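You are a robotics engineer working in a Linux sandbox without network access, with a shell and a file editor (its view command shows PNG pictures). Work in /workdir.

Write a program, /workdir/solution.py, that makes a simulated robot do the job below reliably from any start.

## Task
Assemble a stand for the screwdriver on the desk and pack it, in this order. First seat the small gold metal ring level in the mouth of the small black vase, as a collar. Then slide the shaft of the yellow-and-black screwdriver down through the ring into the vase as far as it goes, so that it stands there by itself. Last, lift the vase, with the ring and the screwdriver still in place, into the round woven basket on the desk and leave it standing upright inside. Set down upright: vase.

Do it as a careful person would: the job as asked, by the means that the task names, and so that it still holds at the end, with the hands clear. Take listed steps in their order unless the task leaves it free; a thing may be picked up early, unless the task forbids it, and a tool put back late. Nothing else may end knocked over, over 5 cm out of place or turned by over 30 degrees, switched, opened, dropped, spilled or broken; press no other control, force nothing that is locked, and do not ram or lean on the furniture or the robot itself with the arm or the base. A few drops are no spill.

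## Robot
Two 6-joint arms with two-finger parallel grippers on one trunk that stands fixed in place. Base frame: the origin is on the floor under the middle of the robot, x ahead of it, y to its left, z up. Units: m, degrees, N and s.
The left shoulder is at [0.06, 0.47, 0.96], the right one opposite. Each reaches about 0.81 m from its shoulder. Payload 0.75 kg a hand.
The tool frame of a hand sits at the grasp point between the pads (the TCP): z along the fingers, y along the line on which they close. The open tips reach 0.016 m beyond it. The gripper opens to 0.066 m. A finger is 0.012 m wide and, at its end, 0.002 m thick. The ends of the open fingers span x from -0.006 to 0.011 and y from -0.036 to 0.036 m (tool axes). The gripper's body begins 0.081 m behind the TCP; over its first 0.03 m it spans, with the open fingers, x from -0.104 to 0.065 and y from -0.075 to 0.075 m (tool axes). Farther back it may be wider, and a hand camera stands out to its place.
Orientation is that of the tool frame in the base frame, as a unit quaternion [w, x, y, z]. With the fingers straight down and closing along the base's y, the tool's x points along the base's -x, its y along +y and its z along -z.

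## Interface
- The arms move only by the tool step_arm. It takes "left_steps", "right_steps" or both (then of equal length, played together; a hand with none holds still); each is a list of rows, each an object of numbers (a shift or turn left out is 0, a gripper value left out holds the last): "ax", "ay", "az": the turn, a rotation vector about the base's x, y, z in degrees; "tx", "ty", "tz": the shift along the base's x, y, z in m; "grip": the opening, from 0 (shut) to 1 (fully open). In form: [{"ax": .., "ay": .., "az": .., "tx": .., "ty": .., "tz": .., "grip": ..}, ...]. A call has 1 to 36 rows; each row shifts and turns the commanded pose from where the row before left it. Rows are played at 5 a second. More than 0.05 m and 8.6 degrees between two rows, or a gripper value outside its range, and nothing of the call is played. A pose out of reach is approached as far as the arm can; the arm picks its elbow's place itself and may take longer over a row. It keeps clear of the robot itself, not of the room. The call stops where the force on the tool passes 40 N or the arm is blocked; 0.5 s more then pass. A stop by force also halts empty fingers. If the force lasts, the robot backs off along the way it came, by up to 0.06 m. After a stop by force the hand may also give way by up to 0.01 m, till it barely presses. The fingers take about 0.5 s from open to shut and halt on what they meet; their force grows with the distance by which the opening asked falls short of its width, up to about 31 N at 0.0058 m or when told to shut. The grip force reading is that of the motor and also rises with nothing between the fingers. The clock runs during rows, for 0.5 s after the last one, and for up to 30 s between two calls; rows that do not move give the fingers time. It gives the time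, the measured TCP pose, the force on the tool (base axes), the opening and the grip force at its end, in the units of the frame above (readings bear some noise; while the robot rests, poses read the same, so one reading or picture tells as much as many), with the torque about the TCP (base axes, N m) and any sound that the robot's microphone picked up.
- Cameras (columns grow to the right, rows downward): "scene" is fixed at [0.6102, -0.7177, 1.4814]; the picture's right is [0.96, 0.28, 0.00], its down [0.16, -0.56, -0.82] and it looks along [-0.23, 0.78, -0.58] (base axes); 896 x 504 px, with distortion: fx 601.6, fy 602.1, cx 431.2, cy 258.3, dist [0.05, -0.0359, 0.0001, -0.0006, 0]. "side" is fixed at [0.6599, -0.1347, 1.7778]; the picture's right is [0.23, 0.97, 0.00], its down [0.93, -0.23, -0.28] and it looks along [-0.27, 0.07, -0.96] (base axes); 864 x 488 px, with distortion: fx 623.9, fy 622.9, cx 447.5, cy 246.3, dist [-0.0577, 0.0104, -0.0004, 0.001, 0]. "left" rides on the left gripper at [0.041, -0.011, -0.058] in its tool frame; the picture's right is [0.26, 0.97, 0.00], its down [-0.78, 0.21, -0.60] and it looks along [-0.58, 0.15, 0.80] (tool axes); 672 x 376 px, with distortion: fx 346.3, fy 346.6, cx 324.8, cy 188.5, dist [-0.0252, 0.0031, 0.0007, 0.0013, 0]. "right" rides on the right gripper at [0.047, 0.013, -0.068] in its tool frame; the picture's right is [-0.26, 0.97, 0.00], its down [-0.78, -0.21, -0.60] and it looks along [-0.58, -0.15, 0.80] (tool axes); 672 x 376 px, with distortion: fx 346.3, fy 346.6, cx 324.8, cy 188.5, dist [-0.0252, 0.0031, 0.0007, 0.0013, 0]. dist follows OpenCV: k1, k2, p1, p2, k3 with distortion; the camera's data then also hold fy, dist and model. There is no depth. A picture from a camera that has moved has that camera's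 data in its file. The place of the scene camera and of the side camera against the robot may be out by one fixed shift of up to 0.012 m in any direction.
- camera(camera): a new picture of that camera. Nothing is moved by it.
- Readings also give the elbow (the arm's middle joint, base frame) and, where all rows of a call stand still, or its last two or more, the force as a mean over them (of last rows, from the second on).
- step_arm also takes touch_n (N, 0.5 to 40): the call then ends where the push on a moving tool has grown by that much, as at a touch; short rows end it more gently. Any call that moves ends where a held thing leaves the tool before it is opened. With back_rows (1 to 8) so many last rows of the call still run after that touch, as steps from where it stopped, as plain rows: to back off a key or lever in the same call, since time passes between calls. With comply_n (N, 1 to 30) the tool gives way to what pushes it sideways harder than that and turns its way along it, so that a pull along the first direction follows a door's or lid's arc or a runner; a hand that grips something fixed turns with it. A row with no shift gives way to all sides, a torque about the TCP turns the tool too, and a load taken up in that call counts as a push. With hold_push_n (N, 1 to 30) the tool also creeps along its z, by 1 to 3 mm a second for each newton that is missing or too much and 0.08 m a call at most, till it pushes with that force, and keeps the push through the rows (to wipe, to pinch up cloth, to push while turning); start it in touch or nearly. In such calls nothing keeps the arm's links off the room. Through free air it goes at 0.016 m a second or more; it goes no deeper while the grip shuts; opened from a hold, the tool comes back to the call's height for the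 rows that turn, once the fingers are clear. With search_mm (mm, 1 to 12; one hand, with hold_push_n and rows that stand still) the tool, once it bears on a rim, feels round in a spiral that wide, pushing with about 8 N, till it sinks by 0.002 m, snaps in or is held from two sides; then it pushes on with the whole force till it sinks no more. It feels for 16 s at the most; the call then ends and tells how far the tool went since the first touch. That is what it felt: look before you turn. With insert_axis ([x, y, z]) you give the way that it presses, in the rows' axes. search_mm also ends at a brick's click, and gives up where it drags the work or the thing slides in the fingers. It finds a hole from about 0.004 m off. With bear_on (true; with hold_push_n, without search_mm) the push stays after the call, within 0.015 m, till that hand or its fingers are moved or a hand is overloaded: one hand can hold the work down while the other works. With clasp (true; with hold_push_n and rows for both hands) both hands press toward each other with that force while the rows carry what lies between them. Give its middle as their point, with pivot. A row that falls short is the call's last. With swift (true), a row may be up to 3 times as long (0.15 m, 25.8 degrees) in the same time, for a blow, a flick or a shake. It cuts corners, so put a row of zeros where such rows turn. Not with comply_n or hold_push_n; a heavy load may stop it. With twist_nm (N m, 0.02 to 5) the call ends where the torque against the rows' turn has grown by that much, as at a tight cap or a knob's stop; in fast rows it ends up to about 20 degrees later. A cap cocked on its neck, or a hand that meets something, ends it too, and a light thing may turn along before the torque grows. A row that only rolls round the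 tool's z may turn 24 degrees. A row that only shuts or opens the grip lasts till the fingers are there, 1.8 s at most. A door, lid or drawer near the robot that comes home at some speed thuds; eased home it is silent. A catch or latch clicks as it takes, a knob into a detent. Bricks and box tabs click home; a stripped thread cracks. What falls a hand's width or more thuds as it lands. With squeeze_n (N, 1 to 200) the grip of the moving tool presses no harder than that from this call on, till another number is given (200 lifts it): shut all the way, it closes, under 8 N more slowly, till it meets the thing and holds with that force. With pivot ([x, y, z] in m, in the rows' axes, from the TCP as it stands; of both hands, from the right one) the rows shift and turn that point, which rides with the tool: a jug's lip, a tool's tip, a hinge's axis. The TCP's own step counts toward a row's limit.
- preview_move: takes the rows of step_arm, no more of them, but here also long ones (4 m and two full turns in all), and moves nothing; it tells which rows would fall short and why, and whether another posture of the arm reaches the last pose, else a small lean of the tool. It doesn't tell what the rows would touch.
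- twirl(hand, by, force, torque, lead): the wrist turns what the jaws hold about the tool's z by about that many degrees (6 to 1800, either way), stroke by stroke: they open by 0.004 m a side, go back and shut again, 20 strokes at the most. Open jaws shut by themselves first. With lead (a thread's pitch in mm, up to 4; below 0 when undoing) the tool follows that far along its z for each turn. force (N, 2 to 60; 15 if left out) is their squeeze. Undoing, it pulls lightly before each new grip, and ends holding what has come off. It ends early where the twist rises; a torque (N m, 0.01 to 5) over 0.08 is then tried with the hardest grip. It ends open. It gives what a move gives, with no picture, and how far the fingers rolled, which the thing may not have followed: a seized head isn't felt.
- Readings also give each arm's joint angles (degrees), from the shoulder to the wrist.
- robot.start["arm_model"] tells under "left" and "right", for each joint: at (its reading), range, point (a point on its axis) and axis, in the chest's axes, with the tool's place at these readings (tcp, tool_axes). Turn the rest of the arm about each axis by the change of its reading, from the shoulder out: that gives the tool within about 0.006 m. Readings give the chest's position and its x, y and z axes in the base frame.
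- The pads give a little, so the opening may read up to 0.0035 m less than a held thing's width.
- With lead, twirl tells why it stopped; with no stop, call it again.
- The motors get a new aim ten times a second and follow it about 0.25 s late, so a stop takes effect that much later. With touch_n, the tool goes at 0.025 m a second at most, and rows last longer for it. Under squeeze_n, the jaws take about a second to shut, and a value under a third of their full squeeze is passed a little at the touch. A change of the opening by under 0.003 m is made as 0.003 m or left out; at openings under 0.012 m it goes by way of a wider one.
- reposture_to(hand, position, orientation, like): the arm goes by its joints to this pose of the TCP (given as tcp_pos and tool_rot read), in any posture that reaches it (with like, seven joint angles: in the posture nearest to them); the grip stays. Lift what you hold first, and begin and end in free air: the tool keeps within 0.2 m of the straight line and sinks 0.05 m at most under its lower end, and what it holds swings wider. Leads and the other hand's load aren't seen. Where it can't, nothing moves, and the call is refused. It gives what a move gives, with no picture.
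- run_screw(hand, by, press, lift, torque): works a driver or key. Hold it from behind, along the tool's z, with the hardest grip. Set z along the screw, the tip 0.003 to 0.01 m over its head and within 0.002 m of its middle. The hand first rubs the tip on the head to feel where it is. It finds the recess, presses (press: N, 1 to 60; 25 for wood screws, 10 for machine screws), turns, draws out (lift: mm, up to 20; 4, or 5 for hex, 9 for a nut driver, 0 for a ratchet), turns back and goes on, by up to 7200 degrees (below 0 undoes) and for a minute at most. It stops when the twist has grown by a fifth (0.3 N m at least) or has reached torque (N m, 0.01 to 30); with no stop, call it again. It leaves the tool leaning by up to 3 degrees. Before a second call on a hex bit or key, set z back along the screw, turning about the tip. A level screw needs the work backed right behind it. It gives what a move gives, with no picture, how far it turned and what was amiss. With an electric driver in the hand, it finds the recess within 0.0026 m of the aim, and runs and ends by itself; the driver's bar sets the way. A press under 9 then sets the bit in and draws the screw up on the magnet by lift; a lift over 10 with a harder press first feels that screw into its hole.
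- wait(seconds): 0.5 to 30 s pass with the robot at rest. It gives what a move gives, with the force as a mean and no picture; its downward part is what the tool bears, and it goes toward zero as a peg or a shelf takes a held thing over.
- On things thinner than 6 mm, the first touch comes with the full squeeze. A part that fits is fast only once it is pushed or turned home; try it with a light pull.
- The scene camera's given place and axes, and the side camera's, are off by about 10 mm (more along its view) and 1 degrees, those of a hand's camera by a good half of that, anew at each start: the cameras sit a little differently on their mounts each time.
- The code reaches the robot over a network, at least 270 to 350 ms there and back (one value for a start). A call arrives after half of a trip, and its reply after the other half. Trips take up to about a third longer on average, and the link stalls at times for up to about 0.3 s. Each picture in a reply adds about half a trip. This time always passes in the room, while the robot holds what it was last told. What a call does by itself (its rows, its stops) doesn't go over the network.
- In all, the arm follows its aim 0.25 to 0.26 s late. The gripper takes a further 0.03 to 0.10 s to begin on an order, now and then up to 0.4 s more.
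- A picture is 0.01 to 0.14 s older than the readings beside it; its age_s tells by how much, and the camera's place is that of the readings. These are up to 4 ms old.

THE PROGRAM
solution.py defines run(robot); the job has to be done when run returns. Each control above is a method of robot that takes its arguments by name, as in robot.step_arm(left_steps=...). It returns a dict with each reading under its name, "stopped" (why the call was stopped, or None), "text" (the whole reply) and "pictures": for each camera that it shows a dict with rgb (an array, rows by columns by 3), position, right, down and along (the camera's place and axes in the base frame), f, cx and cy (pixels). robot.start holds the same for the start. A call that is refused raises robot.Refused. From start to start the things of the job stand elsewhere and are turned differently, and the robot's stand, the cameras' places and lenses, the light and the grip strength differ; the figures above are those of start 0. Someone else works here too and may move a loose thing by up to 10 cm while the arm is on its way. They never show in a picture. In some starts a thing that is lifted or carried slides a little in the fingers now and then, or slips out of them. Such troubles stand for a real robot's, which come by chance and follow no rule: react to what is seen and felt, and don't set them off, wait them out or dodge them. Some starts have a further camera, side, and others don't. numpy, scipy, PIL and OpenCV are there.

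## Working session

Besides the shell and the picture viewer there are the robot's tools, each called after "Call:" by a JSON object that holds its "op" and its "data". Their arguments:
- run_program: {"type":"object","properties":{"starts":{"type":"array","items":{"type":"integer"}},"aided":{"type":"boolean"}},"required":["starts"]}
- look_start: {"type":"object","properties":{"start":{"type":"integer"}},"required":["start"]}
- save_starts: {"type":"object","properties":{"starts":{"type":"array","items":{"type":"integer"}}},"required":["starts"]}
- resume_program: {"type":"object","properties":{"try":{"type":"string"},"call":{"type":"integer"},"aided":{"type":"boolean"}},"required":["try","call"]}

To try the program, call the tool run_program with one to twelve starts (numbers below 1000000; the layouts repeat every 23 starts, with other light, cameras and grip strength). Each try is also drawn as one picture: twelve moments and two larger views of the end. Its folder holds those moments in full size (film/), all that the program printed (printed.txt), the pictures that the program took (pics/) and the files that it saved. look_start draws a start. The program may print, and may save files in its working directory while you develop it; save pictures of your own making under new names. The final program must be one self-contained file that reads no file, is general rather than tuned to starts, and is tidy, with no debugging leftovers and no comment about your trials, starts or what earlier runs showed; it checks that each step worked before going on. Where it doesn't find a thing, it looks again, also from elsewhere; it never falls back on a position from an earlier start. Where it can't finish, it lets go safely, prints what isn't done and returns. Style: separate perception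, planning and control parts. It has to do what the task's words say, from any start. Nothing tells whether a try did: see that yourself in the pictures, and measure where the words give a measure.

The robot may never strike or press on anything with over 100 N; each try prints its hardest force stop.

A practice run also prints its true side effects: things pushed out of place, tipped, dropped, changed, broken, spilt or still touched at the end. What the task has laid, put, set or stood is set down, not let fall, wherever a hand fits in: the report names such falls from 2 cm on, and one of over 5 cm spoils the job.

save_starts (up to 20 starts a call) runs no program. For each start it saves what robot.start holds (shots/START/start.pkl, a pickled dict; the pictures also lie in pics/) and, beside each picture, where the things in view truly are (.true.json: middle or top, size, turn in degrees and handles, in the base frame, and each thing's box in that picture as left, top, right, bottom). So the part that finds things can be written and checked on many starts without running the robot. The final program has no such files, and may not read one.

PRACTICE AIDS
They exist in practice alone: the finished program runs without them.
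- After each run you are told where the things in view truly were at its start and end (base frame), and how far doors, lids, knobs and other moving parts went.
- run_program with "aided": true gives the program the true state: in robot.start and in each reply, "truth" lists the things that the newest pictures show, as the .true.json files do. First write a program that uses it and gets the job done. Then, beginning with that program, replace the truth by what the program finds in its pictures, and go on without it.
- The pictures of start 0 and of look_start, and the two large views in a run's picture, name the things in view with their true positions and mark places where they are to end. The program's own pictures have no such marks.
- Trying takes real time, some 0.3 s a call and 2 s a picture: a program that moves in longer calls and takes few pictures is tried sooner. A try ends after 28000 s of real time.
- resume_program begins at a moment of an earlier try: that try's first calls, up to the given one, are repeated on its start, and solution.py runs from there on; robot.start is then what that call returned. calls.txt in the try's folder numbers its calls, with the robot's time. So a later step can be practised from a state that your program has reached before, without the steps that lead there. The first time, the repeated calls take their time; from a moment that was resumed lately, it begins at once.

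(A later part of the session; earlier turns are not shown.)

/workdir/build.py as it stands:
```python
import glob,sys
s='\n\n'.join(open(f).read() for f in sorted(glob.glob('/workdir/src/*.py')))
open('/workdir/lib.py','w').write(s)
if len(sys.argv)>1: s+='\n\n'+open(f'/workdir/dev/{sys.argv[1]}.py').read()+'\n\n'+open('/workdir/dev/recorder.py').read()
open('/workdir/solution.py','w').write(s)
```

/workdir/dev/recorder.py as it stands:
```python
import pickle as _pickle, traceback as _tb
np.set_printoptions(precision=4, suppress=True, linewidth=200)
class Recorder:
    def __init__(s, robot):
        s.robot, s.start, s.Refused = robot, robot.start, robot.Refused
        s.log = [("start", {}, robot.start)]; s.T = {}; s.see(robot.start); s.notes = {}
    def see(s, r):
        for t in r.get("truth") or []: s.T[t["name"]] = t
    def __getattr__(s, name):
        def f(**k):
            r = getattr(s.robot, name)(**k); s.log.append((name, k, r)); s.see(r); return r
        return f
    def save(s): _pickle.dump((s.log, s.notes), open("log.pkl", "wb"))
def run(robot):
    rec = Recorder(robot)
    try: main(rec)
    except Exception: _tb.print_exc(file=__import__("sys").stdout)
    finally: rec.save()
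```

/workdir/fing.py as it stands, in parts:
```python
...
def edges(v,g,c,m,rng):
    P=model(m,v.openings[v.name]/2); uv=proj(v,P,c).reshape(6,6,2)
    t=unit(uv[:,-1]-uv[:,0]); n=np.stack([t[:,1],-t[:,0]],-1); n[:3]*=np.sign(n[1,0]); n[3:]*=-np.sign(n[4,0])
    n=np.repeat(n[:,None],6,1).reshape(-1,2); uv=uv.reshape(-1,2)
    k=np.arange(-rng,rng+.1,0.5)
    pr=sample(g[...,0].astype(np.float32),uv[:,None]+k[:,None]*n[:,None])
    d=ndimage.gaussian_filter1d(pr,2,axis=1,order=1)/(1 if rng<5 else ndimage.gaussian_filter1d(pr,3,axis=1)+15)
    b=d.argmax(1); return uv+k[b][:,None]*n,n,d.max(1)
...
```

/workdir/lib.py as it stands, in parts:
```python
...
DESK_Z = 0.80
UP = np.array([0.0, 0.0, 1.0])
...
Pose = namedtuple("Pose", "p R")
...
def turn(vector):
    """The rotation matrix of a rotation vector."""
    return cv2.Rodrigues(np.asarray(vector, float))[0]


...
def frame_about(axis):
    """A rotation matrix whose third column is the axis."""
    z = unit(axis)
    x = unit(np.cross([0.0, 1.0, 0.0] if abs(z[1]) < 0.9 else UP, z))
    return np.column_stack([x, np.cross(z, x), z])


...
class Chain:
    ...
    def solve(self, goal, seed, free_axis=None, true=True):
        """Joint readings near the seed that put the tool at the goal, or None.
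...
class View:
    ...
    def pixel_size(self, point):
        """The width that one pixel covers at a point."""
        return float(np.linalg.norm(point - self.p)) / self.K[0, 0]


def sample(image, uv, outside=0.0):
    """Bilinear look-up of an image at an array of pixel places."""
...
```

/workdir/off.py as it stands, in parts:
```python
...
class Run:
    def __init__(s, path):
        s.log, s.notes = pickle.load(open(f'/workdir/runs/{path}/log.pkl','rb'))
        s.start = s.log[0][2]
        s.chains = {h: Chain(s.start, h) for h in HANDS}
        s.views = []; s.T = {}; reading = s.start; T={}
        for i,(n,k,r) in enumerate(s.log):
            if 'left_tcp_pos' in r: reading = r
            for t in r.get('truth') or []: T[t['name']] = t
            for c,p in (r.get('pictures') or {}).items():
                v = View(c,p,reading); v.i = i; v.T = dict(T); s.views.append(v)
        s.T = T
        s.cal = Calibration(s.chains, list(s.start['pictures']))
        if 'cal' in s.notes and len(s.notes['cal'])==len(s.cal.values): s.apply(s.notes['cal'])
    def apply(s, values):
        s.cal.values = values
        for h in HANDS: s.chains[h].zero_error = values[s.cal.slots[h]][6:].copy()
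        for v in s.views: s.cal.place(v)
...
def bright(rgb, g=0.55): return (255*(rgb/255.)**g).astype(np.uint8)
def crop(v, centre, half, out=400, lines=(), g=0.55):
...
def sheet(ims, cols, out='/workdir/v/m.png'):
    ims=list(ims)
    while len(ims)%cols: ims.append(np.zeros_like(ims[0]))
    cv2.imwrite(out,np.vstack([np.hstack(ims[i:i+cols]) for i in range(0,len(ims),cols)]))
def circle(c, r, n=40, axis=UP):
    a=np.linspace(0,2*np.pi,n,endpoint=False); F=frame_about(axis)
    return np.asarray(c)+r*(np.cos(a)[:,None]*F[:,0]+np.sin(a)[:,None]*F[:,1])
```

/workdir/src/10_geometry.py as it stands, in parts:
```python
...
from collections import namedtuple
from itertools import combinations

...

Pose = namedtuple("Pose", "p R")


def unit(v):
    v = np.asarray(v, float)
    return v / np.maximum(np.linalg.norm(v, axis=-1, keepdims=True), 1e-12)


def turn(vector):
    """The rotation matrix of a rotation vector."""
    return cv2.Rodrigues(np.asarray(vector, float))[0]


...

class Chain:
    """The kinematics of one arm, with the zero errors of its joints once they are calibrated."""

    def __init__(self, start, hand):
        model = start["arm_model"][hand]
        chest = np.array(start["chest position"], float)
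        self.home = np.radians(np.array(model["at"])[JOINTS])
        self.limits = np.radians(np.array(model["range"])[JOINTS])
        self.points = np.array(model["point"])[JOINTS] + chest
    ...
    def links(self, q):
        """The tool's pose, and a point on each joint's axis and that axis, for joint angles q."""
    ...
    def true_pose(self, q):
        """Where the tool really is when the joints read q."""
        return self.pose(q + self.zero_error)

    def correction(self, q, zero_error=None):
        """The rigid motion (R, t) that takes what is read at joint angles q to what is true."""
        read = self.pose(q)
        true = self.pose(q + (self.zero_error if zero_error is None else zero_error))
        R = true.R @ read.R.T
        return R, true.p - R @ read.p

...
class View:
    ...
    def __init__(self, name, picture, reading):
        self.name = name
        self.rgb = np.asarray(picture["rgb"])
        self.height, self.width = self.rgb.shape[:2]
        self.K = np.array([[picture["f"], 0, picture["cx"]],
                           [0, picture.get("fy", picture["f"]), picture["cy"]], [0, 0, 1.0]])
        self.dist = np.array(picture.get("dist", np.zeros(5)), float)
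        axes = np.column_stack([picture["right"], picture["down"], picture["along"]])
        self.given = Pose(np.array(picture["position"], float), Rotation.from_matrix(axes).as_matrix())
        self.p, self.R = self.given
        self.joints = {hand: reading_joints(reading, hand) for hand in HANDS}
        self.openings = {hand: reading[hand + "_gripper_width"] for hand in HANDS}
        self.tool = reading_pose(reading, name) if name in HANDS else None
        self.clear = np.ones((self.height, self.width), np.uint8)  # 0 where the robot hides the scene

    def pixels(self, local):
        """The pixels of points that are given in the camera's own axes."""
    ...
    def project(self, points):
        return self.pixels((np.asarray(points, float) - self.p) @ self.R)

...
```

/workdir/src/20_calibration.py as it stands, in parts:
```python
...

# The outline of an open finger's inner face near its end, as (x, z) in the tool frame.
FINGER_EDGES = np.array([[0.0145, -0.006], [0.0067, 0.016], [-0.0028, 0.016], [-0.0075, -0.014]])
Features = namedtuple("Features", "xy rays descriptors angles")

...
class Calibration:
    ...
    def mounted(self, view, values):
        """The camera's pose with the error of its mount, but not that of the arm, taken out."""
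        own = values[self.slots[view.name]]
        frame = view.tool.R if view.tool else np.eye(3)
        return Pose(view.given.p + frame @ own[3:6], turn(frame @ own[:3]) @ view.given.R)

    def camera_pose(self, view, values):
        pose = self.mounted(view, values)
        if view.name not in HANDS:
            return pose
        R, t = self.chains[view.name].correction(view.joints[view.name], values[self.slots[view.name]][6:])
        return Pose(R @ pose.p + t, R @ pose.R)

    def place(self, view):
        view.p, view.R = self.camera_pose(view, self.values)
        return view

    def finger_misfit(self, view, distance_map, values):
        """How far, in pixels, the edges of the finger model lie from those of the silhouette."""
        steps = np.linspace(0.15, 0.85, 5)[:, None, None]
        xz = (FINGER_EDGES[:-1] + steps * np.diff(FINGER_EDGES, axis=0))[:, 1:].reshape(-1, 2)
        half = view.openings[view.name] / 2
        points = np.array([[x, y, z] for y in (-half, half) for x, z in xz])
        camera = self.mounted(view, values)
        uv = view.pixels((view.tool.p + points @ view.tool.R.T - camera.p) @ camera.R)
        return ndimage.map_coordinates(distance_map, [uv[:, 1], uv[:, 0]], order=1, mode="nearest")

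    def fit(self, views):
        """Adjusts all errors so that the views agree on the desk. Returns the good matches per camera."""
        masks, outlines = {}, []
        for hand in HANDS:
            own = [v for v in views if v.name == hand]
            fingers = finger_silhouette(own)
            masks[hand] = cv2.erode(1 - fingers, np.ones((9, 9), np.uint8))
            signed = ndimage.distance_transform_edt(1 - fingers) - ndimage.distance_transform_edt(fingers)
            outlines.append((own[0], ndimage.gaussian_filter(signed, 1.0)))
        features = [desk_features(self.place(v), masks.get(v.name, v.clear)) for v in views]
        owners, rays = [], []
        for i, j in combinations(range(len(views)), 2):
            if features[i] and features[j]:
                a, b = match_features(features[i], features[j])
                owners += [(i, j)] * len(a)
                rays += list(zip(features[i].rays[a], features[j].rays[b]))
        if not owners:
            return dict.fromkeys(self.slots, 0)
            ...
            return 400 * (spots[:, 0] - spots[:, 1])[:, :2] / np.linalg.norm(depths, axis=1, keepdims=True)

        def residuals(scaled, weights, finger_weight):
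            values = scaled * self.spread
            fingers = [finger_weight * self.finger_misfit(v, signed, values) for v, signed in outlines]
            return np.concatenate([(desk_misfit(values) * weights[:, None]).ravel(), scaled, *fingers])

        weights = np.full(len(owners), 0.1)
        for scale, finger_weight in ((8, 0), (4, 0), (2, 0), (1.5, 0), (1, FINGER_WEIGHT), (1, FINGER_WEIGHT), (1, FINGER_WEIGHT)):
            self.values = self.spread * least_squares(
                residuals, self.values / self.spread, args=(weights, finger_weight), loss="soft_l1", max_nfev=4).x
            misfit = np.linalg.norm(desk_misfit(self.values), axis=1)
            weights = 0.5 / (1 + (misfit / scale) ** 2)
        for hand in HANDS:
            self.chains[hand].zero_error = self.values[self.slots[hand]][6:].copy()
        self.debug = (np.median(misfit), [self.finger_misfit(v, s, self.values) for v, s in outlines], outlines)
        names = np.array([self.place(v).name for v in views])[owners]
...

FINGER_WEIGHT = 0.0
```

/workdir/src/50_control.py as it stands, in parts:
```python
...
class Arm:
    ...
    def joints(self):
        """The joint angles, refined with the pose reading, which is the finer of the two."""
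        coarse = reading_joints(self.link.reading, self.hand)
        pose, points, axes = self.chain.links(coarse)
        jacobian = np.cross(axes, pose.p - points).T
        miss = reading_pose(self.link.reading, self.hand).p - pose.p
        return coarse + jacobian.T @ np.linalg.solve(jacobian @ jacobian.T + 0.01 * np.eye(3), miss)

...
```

View /workdir/v/m.png

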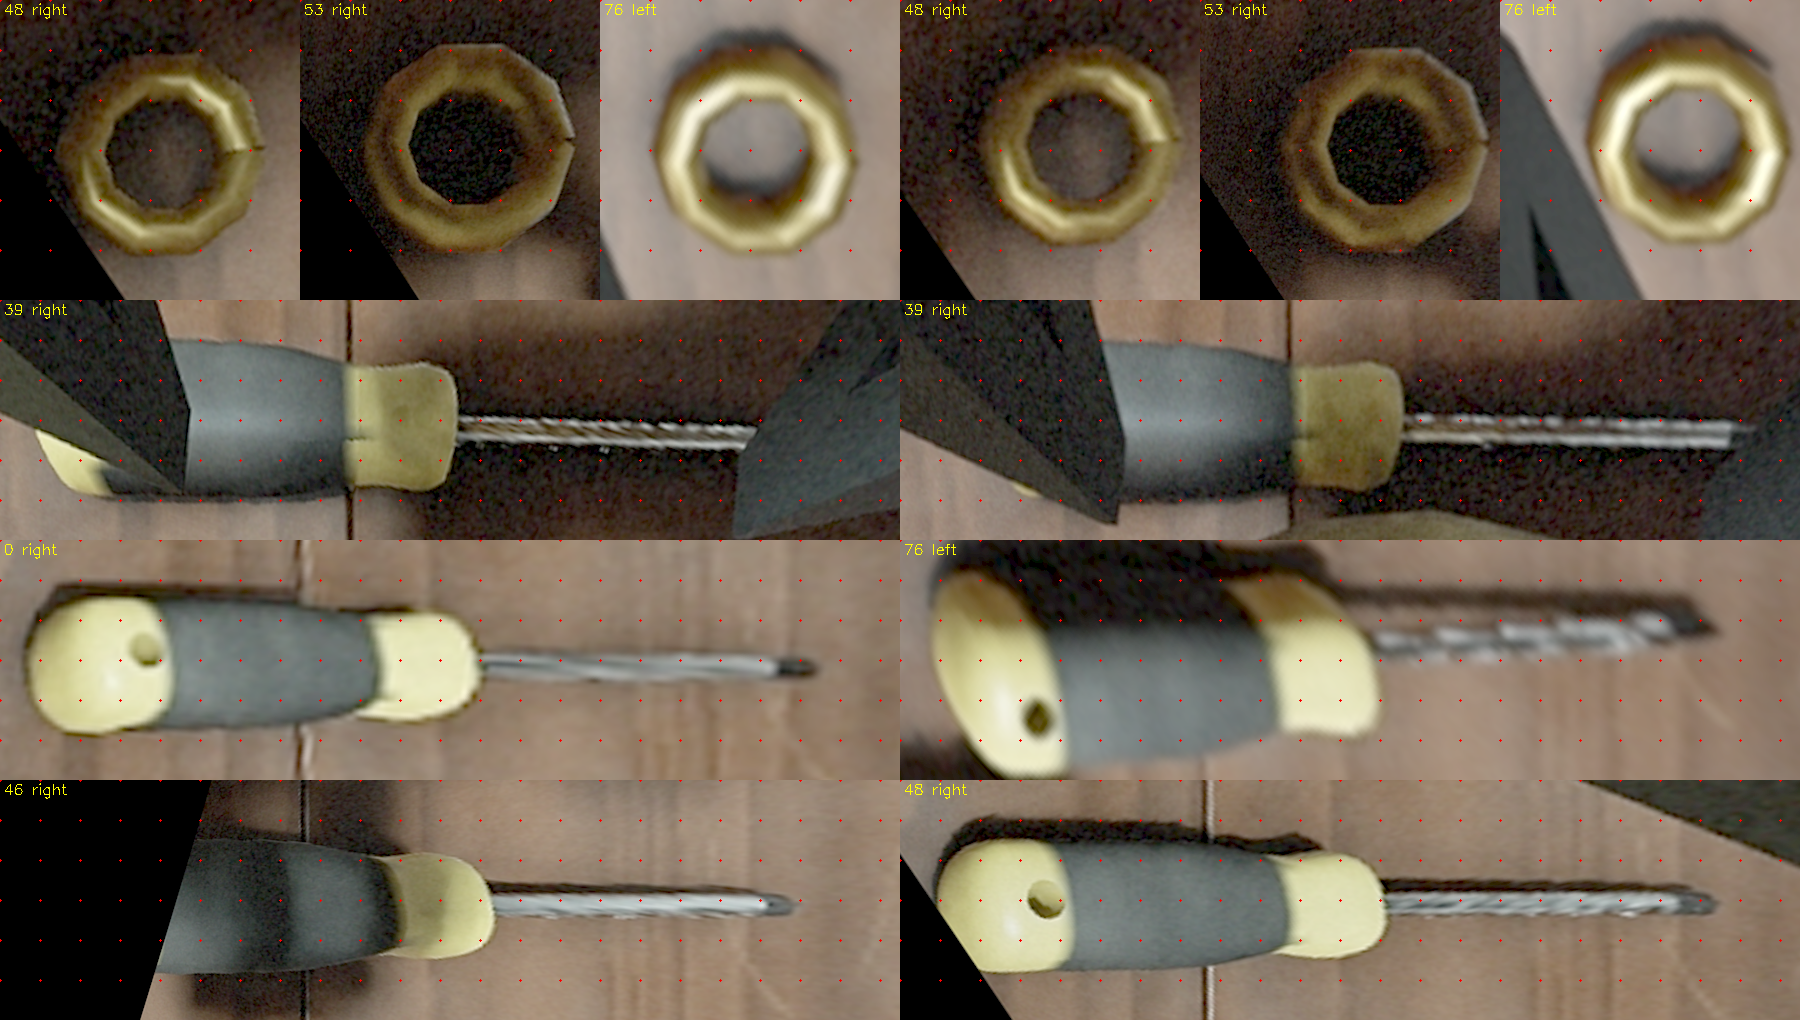

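```bash
cd /workdir && python3 - <<'EOF'
s=open('src/20_calibration.py').read()
s=s.replace('''# The outline of an open finger's inner face near its end, as (x, z) in the tool frame.
FINGER_EDGES = np.array([[0.0145, -0.006], [0.0067, 0.016], [-0.0028, 0.016], [-0.0075, -0.014]])
''','')
a=s.index('    def finger_misfit'); b=s.index('    def fit')
s=s[:a]+'''    def finger_misfit(self, view, distance_map, values):
        """How far, in pixels, the edges of the finger model lie from those of the silhouette."""
        corners = finger_corners(view.name, view.openings[view.name])
        shares = np.linspace(0.15, 0.85, 5)[:, None]
        points = (corners[:, :-1, None] + shares * np.diff(corners, axis=1)[:, :, None]).reshape(-1, 3)
        camera = self.mounted(view, values)
        uv = view.pixels((view.tool.p + points @ view.tool.R.T - camera.p) @ camera.R)
        return ndimage.map_coordinates(distance_map, [uv[:, 1], uv[:, 0]], order=1, mode="nearest")

'''+s[b:]
s=s.replace('''    def place(self, view):
        view.p, view.R = self.camera_pose(view, self.values)
        return view
''','''    def place(self, view):
        """Gives the view its true pose, and marks where the robot stands in front of the scene."""
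        view.p, view.R = self.camera_pose(view, self.values)
        view.depth[:] = 9.0
        for hand, chain in self.chains.items():
            if hand == view.name:
                tool = chain.true_pose(view.joints[hand])
                for corners in finger_corners(hand, view.openings[hand]):
                    corners[[0, 3]] += [[1.0], [0.35]] * (corners[[0, 3]] - corners[[1, 2]])
                    uv = view.project(tool.p + corners @ tool.R.T)
                    wedge = np.vstack([uv, uv[[0, 3]] + 400 * unit(uv[[0, 3]] - uv[[1, 2]])]).astype(np.int32)
                    cv2.fillConvexPoly(view.depth, cv2.convexHull(wedge), 0.0)
                    cv2.polylines(view.depth, [cv2.convexHull(wedge)], True, 0.0, 7)
                continue
            centres, radii = chain.spheres(view.joints[hand], view.openings[hand])
            depths = (centres - view.p) @ view.R[:, 2]
            for i in np.argsort(-depths):
                if depths[i] > radii[i]:
                    size = int(1.1 * radii[i] / depths[i] * view.K[0, 0]) + 2
                    cv2.circle(view.depth, tuple(view.project(centres[i]).astype(int).tolist()), size, depths[i], -1)
        return view
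''')
s=s.replace('masks.get(v.name, v.clear)','masks.get(v.name, 1) * (v.depth > 5).astype(np.uint8)')
s=s.replace('for scale, finger_weight in ((8, 0), (4, 0), (2, 0), (1.5, 0), (1, FINGER_WEIGHT), (1, FINGER_WEIGHT), (1, FINGER_WEIGHT)):','for scale, finger_weight in ((8, 0.3), (4, 0.3), (2, 0.5), (1.5, 1), (1, 1), (1, 1)):')
s=s.replace('\n\nFINGER_WEIGHT = 0.0\n','')
open('src/20_calibration.py','w').write(s)

s=open('src/10_geometry.py').read()
s=s.replace('''Pose = namedtuple("Pose", "p R")
''','''Pose = namedtuple("Pose", "p R")

# The corners of the near and the far finger as the hand's camera sees them, in the tool frame;
# y is counted outward from the finger's pad.
FINGER_OUTLINES = np.array([[[14.6, 10.2, -9.4], [9.9, -0.3, 14.2], [0.1, -0.6, 13.3], [-14.6, 3.5, -29.4]],
                            [[14.3, 9.7, -9.6], [8.9, -0.5, 15.8], [-0.8, -1.0, 14.7], [-14.4, 1.9, -29.3]]]) / 1000
# Spheres (x, y, z, radius) that wrap a finger, with y counted as above, and the body of the hand.
FINGER_SPHERES = np.array([[3, 0, 10, 6], [2, 3, -2, 9], [2, 6, -17, 14], [2, 10, -38, 20], [0, 14, -62, 24]]) / 1000
HAND_SPHERES = np.array([[-15, y, -100, 30] for y in (-50, -25, 0, 25, 50)]
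                        + [[-80, y, -104, 26] for y in (-20, 20)]
                        + [[-48, 0, -115, 28], [50, 0, -80, 20], [25, 0, -105, 26], [0, 0, -135, 36], [0, 0, -170, 33]]) / 1000
''')
s=s.replace('''class Chain:''','''def finger_corners(hand, opening):
    """The corners of both fingers' outlines in the tool frame."""
    corners = FINGER_OUTLINES.copy()
    corners[..., 1] = (corners[..., 1] + opening / 2) * np.array([[1], [-1]]) * (1 if hand == "right" else -1)
    return corners


class Chain:''')
s=s.replace('''    def correction(self''','''    def spheres(self, q, opening):
        """Centres and radii of spheres that wrap the fingers, the hand and the arm, in that order."""
        tool, points, _ = self.links(q + self.zero_error)
        finger = FINGER_SPHERES + [0, opening / 2, 0, 0]
        hand = np.vstack([finger, finger * [1, -1, 1, 1], HAND_SPHERES])
        arm = np.vstack([np.linspace(points[4], points[2], 9), np.linspace(points[2], points[1], 7)])
        return np.vstack([tool.p + hand[:, :3] @ tool.R.T, arm]), np.r_[hand[:, 3], [0.034] * 9, [0.05] * 7]

    def correction(self''')
s=s.replace('''        self.clear = np.ones((self.height, self.width), np.uint8)  # 0 where the robot hides the scene
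''','''        self.depth = np.full((self.height, self.width), 9.0, np.float32)  # how far the robot leaves the view free

    @cached_property
    def colours(self):
        """The logarithms of red, green and blue, and a measure of yellowness that shadows change little."""
        logs = np.log(cv2.GaussianBlur(self.rgb.astype(np.float32), (0, 0), 0.8) + 12)
        return np.dstack([logs, logs @ np.float32([-0.8, 1.8, -1.0])])

    def sees(self, points):
        """Which of the points lie in the picture and are not hidden by the robot."""
        uv = np.rint(self.project(points)).astype(int)
        inside = np.all((uv >= 2) & (uv < [self.width - 2, self.height - 2]), axis=-1)
        uv[~inside] = 0
        return inside & ((points - self.p) @ self.R[:, 2] < self.depth[uv[..., 1], uv[..., 0]])
''')
s=s.replace('from itertools import','from functools import cached_property\nfrom itertools import')
open('src/10_geometry.py','w').write(s)
EOF
python3 build.py && cat > t1.py <<'EOF'
from off import *
import time
ims=[]
for name in ('006_start2','006_start9'):
    r=Run(name); r.cal.values=r.cal.values*0; t=time.time()
    print(r.cal.fit([v for v in r.views if v.i<=35]), r.cal.debug[0], [np.abs(f).mean() for f in r.cal.debug[1]], time.time()-t)
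    print(r.cal.values); r.apply(r.cal.values); np.save(f'runs/{name}/cal.npy',r.cal.values)
    for v in (r.v(0,'scene'),r.v(68,'scene'),r.v(70,'left')):
        im=bright(v.rgb)[...,::-1].copy(); cs,_=cv2.findContours((v.depth<5).astype(np.uint8),cv2.RETR_LIST,cv2.CHAIN_APPROX_NONE); cv2.drawContours(im,cs,-1,(0,255,0),1)
        ims.append(cv2.resize(im,(896,504)))
sheet([ims[i] for i in (0,3,1,4,2,5)],2)
EOF
sed -i "s|        if 'cal' in s.notes|        import os\n        if os.path.exists(f'/workdir/runs/{path}/cal.npy'): s.notes['cal']=np.load(f'/workdir/runs/{path}/cal.npy')\n        if 'cal' in s.notes|" off.py; python3 t1.py
```

```text
{'scene': 277, 'right': 358, 'left': 656, 'side': 146} 0.5790375800584016 [np.float64(0.4326504951743806), np.float64(0.21192534381490347)] 13.606957197189331
[-0.0119 -0.0281  0.0043  0.0022  0.0089 -0.0223  0.0083  0.0064  0.0032  0.0021 -0.0048 -0.0061  0.0266  0.0029 -0.0011 -0.0651 -0.0154 -0.0793  0.0054 -0.0116  0.0063  0.0033  0.0077 -0.0026
  0.0073 -0.0012  0.0049 -0.0312 -0.0068  0.0196 -0.0084 -0.0108  0.0089  0.0043 -0.0019  0.0029]
{'scene': 141, 'right': 98, 'left': 959, 'side': 289} 0.5679332414449896 [np.float64(0.28493581869766765), np.float64(0.2766505190340226)] 14.236459493637085
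[ 0.0018 -0.0022  0.017  -0.0002  0.0033 -0.0019 -0.0081  0.0221  0.0058 -0.003   0.0012  0.0009  0.0009  0.0028  0.0045  0.032  -0.0455  0.0288  0.0013  0.0133 -0.0001  0.001  -0.0012 -0.0045
 -0.008  -0.0027  0.0042  0.0013 -0.0222  0.0177 -0.0068 -0.001   0.0086  0.0132 -0.0012 -0.0039]
```

View /workdir/v/m.png

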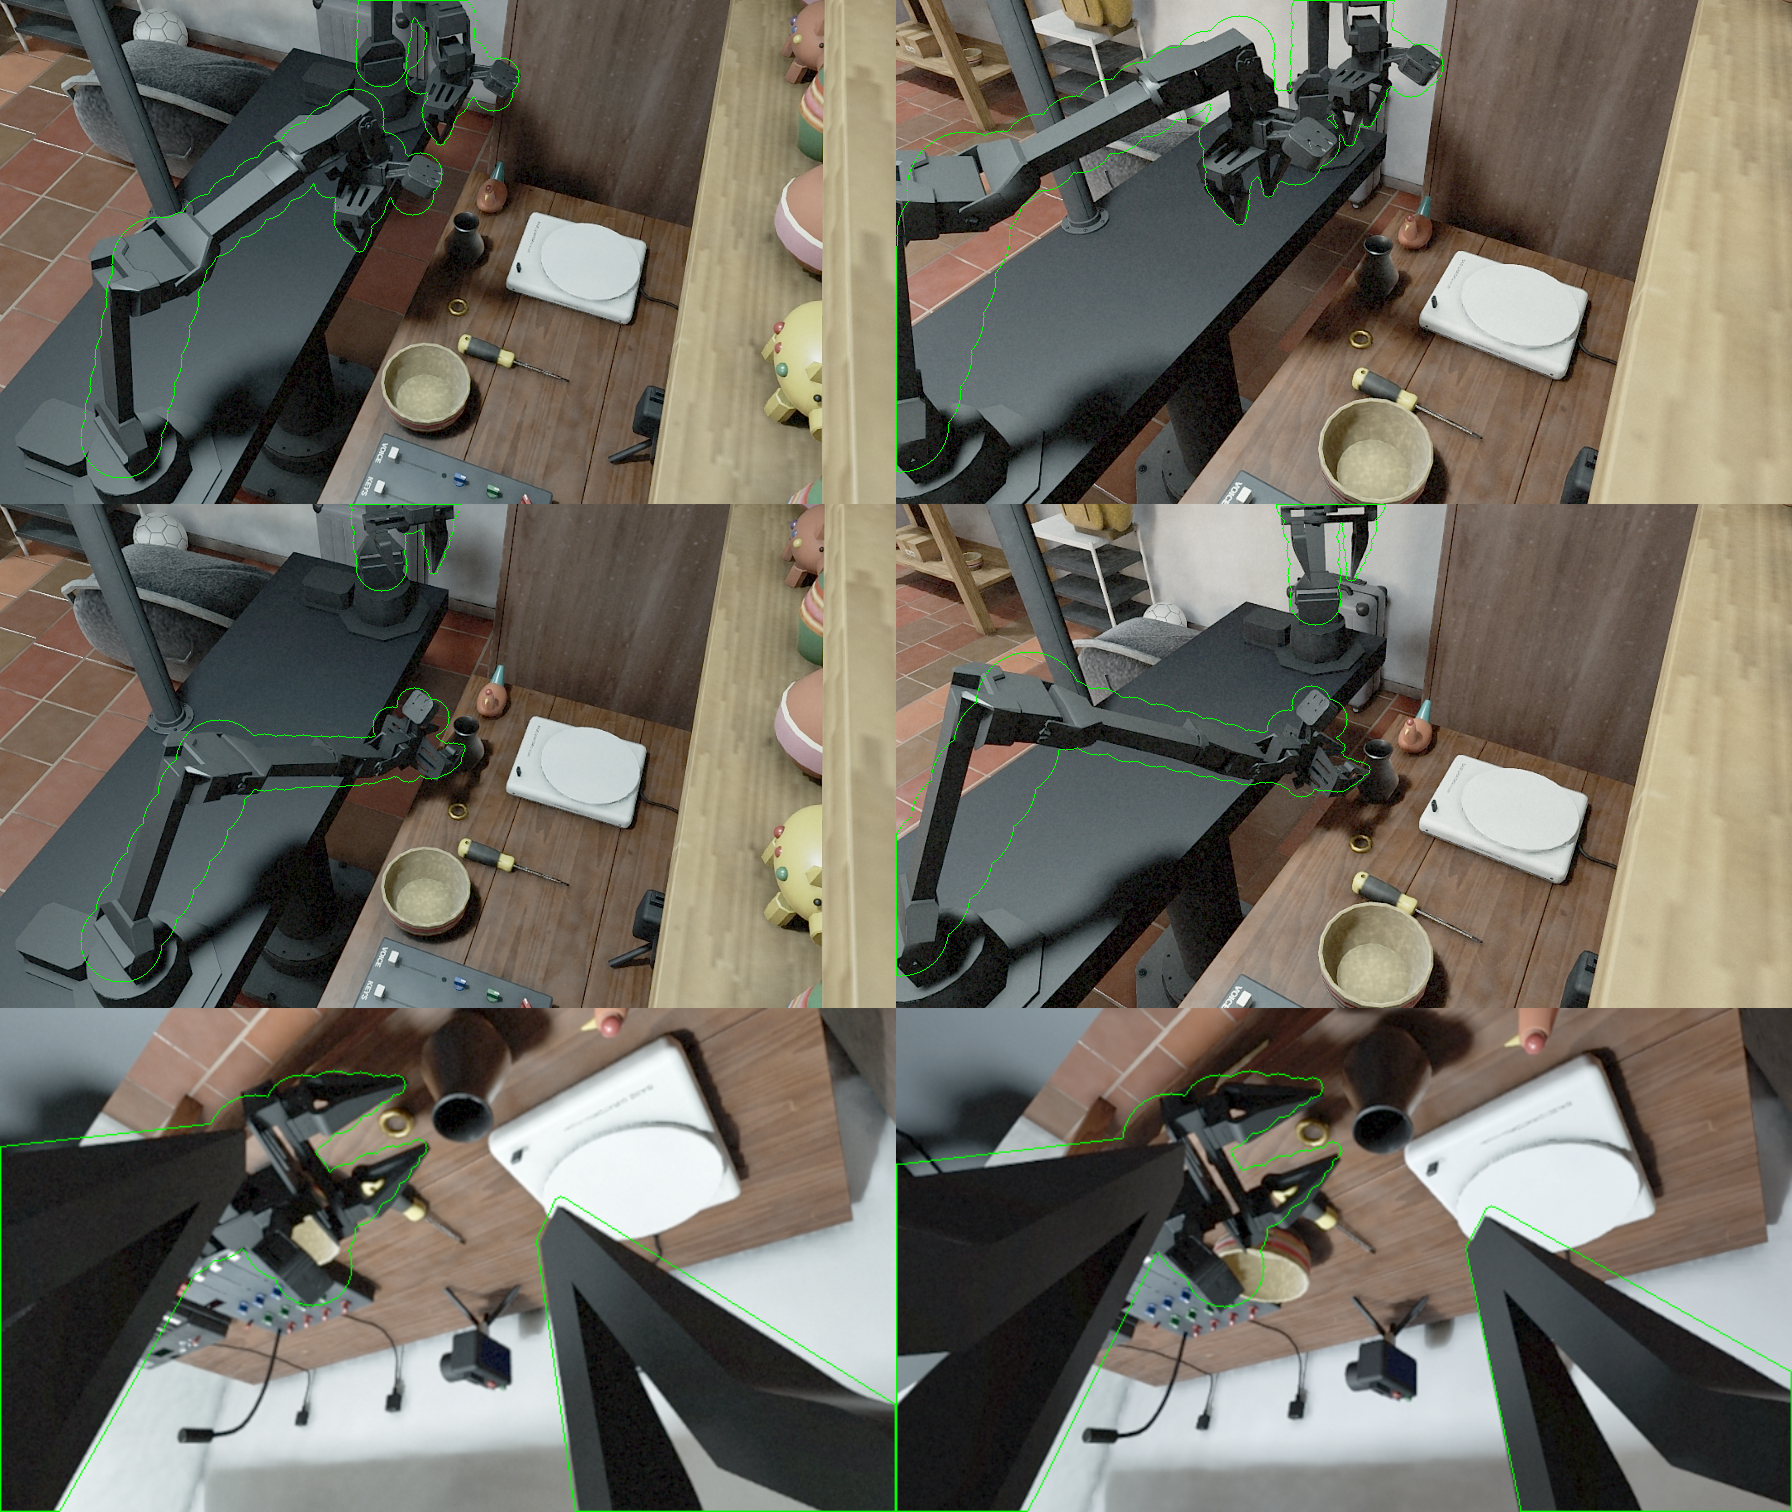

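```bash
cd /workdir && cat > src/30_perception.py <<'EOF'
# ======================================================================================
# Perception: the outlines of the four things, and where they fit the pictures
# ======================================================================================

Outline = namedtuple("Outline", "points across lengths yellow")
Match = namedtuple("Match", "pose score seen")  # seen: how many whole outlines the views show together


class Solid:
    """A body of revolution about its own z.

    The profile lists (radius, height) in mm, counterclockwise round the material. Its stretches
    that are named in yellow have that colour, and its corners named in lines show as edges.
    """

    def __init__(self, profile, yellow=(), lines=(), step=0.004, sectors=40):
        self.corners = np.array(profile, float) / 1000
        counts = (np.linalg.norm(np.diff(self.corners, axis=0), axis=1) / step).astype(int) + 1
        stretch = np.repeat(np.arange(len(counts)), counts)
        shares = np.concatenate([np.arange(n) / n for n in counts])
        self.starts = self.corners[stretch] + shares[:, None] * np.diff(self.corners, axis=0)[stretch]
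        self.runs = np.diff(np.vstack([self.starts, self.corners[-1]]), axis=0)
        self.normals = unit(self.runs[:, ::-1] * [1, -1])
        self.yellow = np.isin(stretch, yellow)
        self.lines = np.isin(stretch, lines) & (shares == 0)
        self.azimuths = np.linspace(0, 2 * np.pi, sectors, endpoint=False)
        self.radius, self.height = self.corners.max(0)
        self.base = self.corners[:, 1].min()
        self.centre = UP * (self.base + self.height) / 2
        self.size = np.hypot(2 * self.radius, self.height - self.base)
        self.material = np.zeros((500, 200), np.uint8)  # [height, radius] in half millimetres
        cv2.fillPoly(self.material, [np.rint((self.corners - [0, self.base]) * 2000 + [0, 1]).astype(np.int32)], 1)

    def hides(self, pose, points, camera, margin=0.0):
        """Which of the points the body hides from a camera at that place."""
        points, camera = (points - pose.p) @ pose.R, (camera - pose.p) @ pose.R
        rays = unit(camera - points)
        nearest = np.sum((self.centre - points) * rays, axis=1, keepdims=True)
        along = nearest + np.arange(-self.size / 2, self.size / 2, 0.0015)
        spots = points[:, None] + along[..., None] * rays[:, None]
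        rows = np.clip((spots[..., 2] - self.base) * 2000 + 1.5, 0, 499).astype(int)
        columns = np.clip(np.hypot(spots[..., 0], spots[..., 1]) * 2000 + 0.5, 0, 199).astype(int)
        return np.any((self.material[rows, columns] > 0) & (along > margin), axis=1)

    def outline(self, pose, camera):
        """Points on the edges that a camera sees, each with the direction across its edge."""
        def spun(flat, azimuth):
            return np.stack([flat[:, 0] * np.cos(azimuth), flat[:, 0] * np.sin(azimuth), flat[:, 1]], -1)

        eye = (camera - pose.p) @ pose.R
        bearing, distance = np.arctan2(eye[1], eye[0]), np.hypot(eye[0], eye[1])
        middles = self.starts + self.runs / 2
        level = np.sum(self.normals * (middles - [0, eye[2]]), axis=1)
        slope = self.normals[:, 0] * distance

        flanks = np.tile(np.flatnonzero(np.abs(level) < np.abs(slope)), 2)
        sides = bearing + np.arccos(level[flanks] / slope[flanks]) * np.repeat([-1, 1], len(flanks) // 2)
        facing = slope[:, None] * np.cos(self.azimuths - bearing) > level[:, None]
        before, yellow_before = np.roll(facing, 1, axis=0), np.roll(self.yellow, 1)
        stripe = facing & before & (self.lines | (self.yellow != yellow_before))[:, None]
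        node, sector = np.nonzero((stripe | (facing != before)) & (self.starts[:, :1] > 0))
        turned, stripe = self.azimuths[sector], stripe[node, sector]
        outward = unit(self.normals[node] + self.normals[node - 1])
        away = np.where(stripe[:, None], self.runs[node] * np.where(self.yellow[node], -1, 1)[:, None], outward)
        shown = np.where(facing[node, sector], self.yellow[node], yellow_before[node])
        arcs = np.column_stack([self.starts[node, 0] * self.azimuths[1], np.zeros(len(node))])

        points = np.vstack([spun(middles[flanks], sides), spun(self.starts[node], turned)])
        normals = np.vstack([spun(self.normals[flanks], sides), spun(outward, turned)])
        runs = np.vstack([spun(self.runs[flanks], sides), spun(arcs, turned + np.pi / 2)])
        away = np.vstack([normals[:len(flanks)], spun(away, turned)])
        yellow = np.r_[self.yellow[flanks], np.where(stripe, self.yellow[node] != yellow_before[node], shown)]
        across = np.cross(runs, unit(eye - points))
        across *= np.sign(np.sum(across * away, axis=1, keepdims=True))
        free = ~self.hides(pose, pose.p + (points + 0.0007 * normals) @ pose.R.T, camera, 0.002)
        return Outline(pose.p + points[free] @ pose.R.T, unit(across[free]) @ pose.R.T,
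                       np.linalg.norm(across[free], axis=1), yellow[free])


RING_RADIUS, RING_TUBE = 0.0202, 0.0045
RING = Solid([(1000 * (RING_RADIUS - RING_TUBE * (1 - np.cos(a))), 1000 * RING_TUBE * np.sin(a))
              for a in np.linspace(0, 2 * np.pi, 13)], yellow=range(12), sectors=30)
VASE = Solid([(0, 0), (25, 0), (38, 36), (19.5, 92), (24, 110), (21, 110), (16.5, 92), (34, 36), (22, 7), (0, 7)],
             lines=[5])
DRIVER = Solid([(0, 0), (1, 0), (2.7, 8), (2.7, 88), (8, 88), (12, 92), (13, 98), (12.5, 112), (15.5, 135),
                (16.5, 163), (16.5, 183), (13, 193), (7, 198), (0, 199)], yellow=[3, 4, 5, 6, 9, 10, 11, 12], sectors=24)
BASKET = Solid([(0, 0), (52, 0), (66, 20), (72, 50), (73, 70), (66, 70), (65, 50), (60, 22), (48, 8), (0, 8)],
               lines=[5], step=0.008, sectors=64)


def edge_strengths(view, outline, offsets):
    """For each outline point and each offset across it, how much of an edge the picture shows (0 to 1)."""
    spacing = offsets[1] - offsets[0]
    rays = unit(outline.points - view.p)
    along = np.cross(outline.across, rays) * outline.lengths[:, None]
    spots = outline.points[:, None] + offsets[:, None] * outline.across[:, None]
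    colours = np.mean([sample(view.colours, view.project(spots + k * along[:, None])) for k in (-0.33, 0, 0.33)], 0)
    blur = max(0.0004, 0.8 * view.pixel_size(outline.points[0]), 0.7 * spacing) / spacing
    slopes = 3 * blur * ndimage.gaussian_filter1d(colours, blur, axis=1, order=1)
    plain = np.linalg.norm(slopes[..., :3], axis=-1) / 0.35
    strength = np.where(outline.yellow[:, None], np.maximum(-slopes[..., 3], 0) / 0.2, plain) ** 2
    return strength / (1 + strength) * view.sees(spots)


def fit_outline(solid, pose, views, freedom, pivot=None, others=()):
    """Moves a body till its outline lies on the edges in the views.

    Each row of freedom is a motion that may be needed, at its likely size: a turn about the
    pivot (a point in the body's own frame) and a shift. Others are (solid, pose) that may hide it.
    """
    freedom = np.array(freedom, float)
    pivot = solid.centre if pivot is None else pivot
    start, chance = pose, np.random.default_rng(0)
    amounts, score, seen = np.zeros(len(freedom)), 0.0, 0.0
    reach = np.linalg.norm(freedom * ([solid.size / 3] * 3 + [1] * 3), axis=1).max()
    for scope in (1.0, 0.4, 0.15, 0.0):
        span = max(3 * scope * reach, 0.005)
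        offsets = np.linspace(-span, span, 41)
        strengths, levers, weights, seen = [], [], [], 0.0
        for view in views:
            whole = solid.outline(pose, view.p)
            shown = view.sees(whole.points)
            for other, place in others:
                shown &= ~other.hides(place, whole.points, view.p)
            if shown.sum() >= 8:
                part = Outline(*(field[shown] for field in whole))
                arms = part.points - pose.p - pose.R @ pivot
                strengths.append(edge_strengths(view, part, offsets))
                levers.append(np.hstack([np.cross(arms, part.across), part.across]) @ freedom.T)
                weights.append(part.lengths / (0.0005 + view.pixel_size(pose.p)))
                seen += part.lengths.sum() / whole.lengths.sum()
        if not strengths:
            return Match(pose, 0.0, 0.0)
        strengths, levers, weights = np.vstack(strengths), np.vstack(levers), np.concatenate(weights)
        weights /= weights.sum()

        tries = scope * chance.normal(size=(600, len(freedom))) * chance.uniform(0, 1.6, (600, 1))
        places = np.clip(np.rint(tries @ levers.T / (offsets[1] - offsets[0])) + 20, 0, 40).astype(int)
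        merit = strengths[np.arange(len(weights)), places] @ weights - 0.004 * np.sum((amounts + tries) ** 2, axis=1)
        step = tries[merit.argmax()]
        for _ in range(6):
            pull = strengths ** 2 * np.exp(-0.5 * ((offsets - (levers @ step)[:, None]) / (span / 8)) ** 2)
            trust = 60 * weights * pull.sum(1) / (pull.sum(1) + 0.5) / (span / 8) ** 2
            wanted = pull @ offsets / (pull.sum(1) + 1e-9)
            step = np.linalg.solve(levers.T * trust @ levers + np.eye(len(step)), levers.T @ (trust * wanted) - amounts)
        amounts = amounts + step
        motion = amounts @ freedom
        R = turn(motion[:3]) @ start.R
        pose = Pose(start.p + (start.R - R) @ pivot + motion[3:], R)
        on_edge = np.abs(offsets - (levers @ step)[:, None]) < 0.0008
        score = weights @ ((strengths * on_edge).max(1) - np.median(strengths, axis=1))
    return Match(pose, float(score), seen)


def shifts(*vectors):
    return [np.r_[0, 0, 0, vector] for vector in vectors]


def turns(*vectors):
    return [np.r_[vector, 0, 0, 0] for vector in vectors]


def on_desk(reach):
    """The freedom of a thing that stands on the desk, about that far from where it is thought to be."""
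    return shifts([reach, 0, 0], [0, reach, 0], [0, 0, 0.0005])
EOF
python3 build.py && cat >> off.py <<'EOF'
def show(v, items, centre, half, out=450, g=0.5):
    lines=[]
    for solid,pose in items:
        o=solid.outline(pose,v.p); ok=v.sees(o.points)
        for s2,p2 in items:
            if s2 is not solid: ok&=~s2.hides(p2,o.points,v.p)
        lines+=[(o.points[ok&~o.yellow],(0,0,255)),(o.points[ok&o.yellow],(255,0,255))]
    return crop(v,centre,half,out,[l for l in lines if len(l[0])],g)
def stand(xy,z=DESK_Z): return Pose(np.array([xy[0],xy[1],z]),np.eye(3))
EOF
cat > t1.py <<'EOF'
from off import *
import time
r=Run('006_start2'); ims=[]
V=stand([0.37,0.13]); G=stand([0.4,0.01],0.8045); B=stand([0.408,-0.193]); S=Pose(np.array([0.63,-0.07,0.81]),frame_about([-1,0,0.035]))
for solid,pose,vs,half,fr in ((VASE,V,[(62,'right'),(76,'left'),(81,'left'),(34,'scene')],0.07,on_desk(0.005)),(RING,G,[(48,'right'),(53,'right'),(76,'left'),(34,'scene')],0.03,on_desk(0.005)),
   (DRIVER,S,[(39,'right'),(46,'right'),(0,'right'),(34,'scene')],0.11,on_desk(0.005)+turns(UP*0.05)),(BASKET,B,[(37,'right'),(0,'right'),(35,'side'),(34,'scene')],0.09,on_desk(0.005))):
    for k in vs:
        v=r.v(*k); t=time.time(); m=fit_outline(solid,pose,[v],fr); print(k,(m.pose.p-pose.p)*1000,round(m.score,2),round(m.seen,2),round(time.time()-t,2))
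        ims.append(show(v,[(solid,m.pose)],m.pose.p+m.pose.R@solid.centre,half,440))
sheet(ims,4)
EOF
python3 t1.py
```

```text
(62, 'right') [-0.4874  0.2531  1.8205] 0.63 0.73 0.02
(76, 'left') [0.4183 2.4009 0.4349] 0.39 1.0 0.02
(81, 'left') [0.932  2.2591 0.4644] 0.41 0.86 0.02
(34, 'scene') [1.3999 1.2866 0.0376] 0.15 1.0 0.03
(48, 'right') [ 1.7929  1.4774 -0.2248] 0.63 1.0 0.02
(53, 'right') [ 2.2704  2.956  -0.2107] 0.56 1.0 0.01
(76, 'left') [ 2.0281 -0.498  -0.2555] 0.7 1.0 0.01
(34, 'scene') [ 0.2127  1.4179 -0.0076] 0.36 1.0 0.01
(39, 'right') [-4.4069 -0.2087  0.166 ] 0.41 0.72 0.02
(46, 'right') [-10.9113   1.7459   0.0512] 0.39 0.72 0.02
(0, 'right') [-6.975   0.2644  0.0141] 0.29 1.0 0.02
(34, 'scene') [-7.7948 -1.9579  0.0143] 0.25 1.0 0.02
(37, 'right') [4.7628 6.4712 0.0291] 0.45 0.82 0.02
(0, 'right') [1.2635 1.2825 0.4867] 0.34 0.84 0.02
(35, 'side') [5.0772 3.1819 0.0881] 0.17 1.0 0.03
(34, 'scene') [1.1716 1.2796 0.1071] 0.24 1.0 0.02
```

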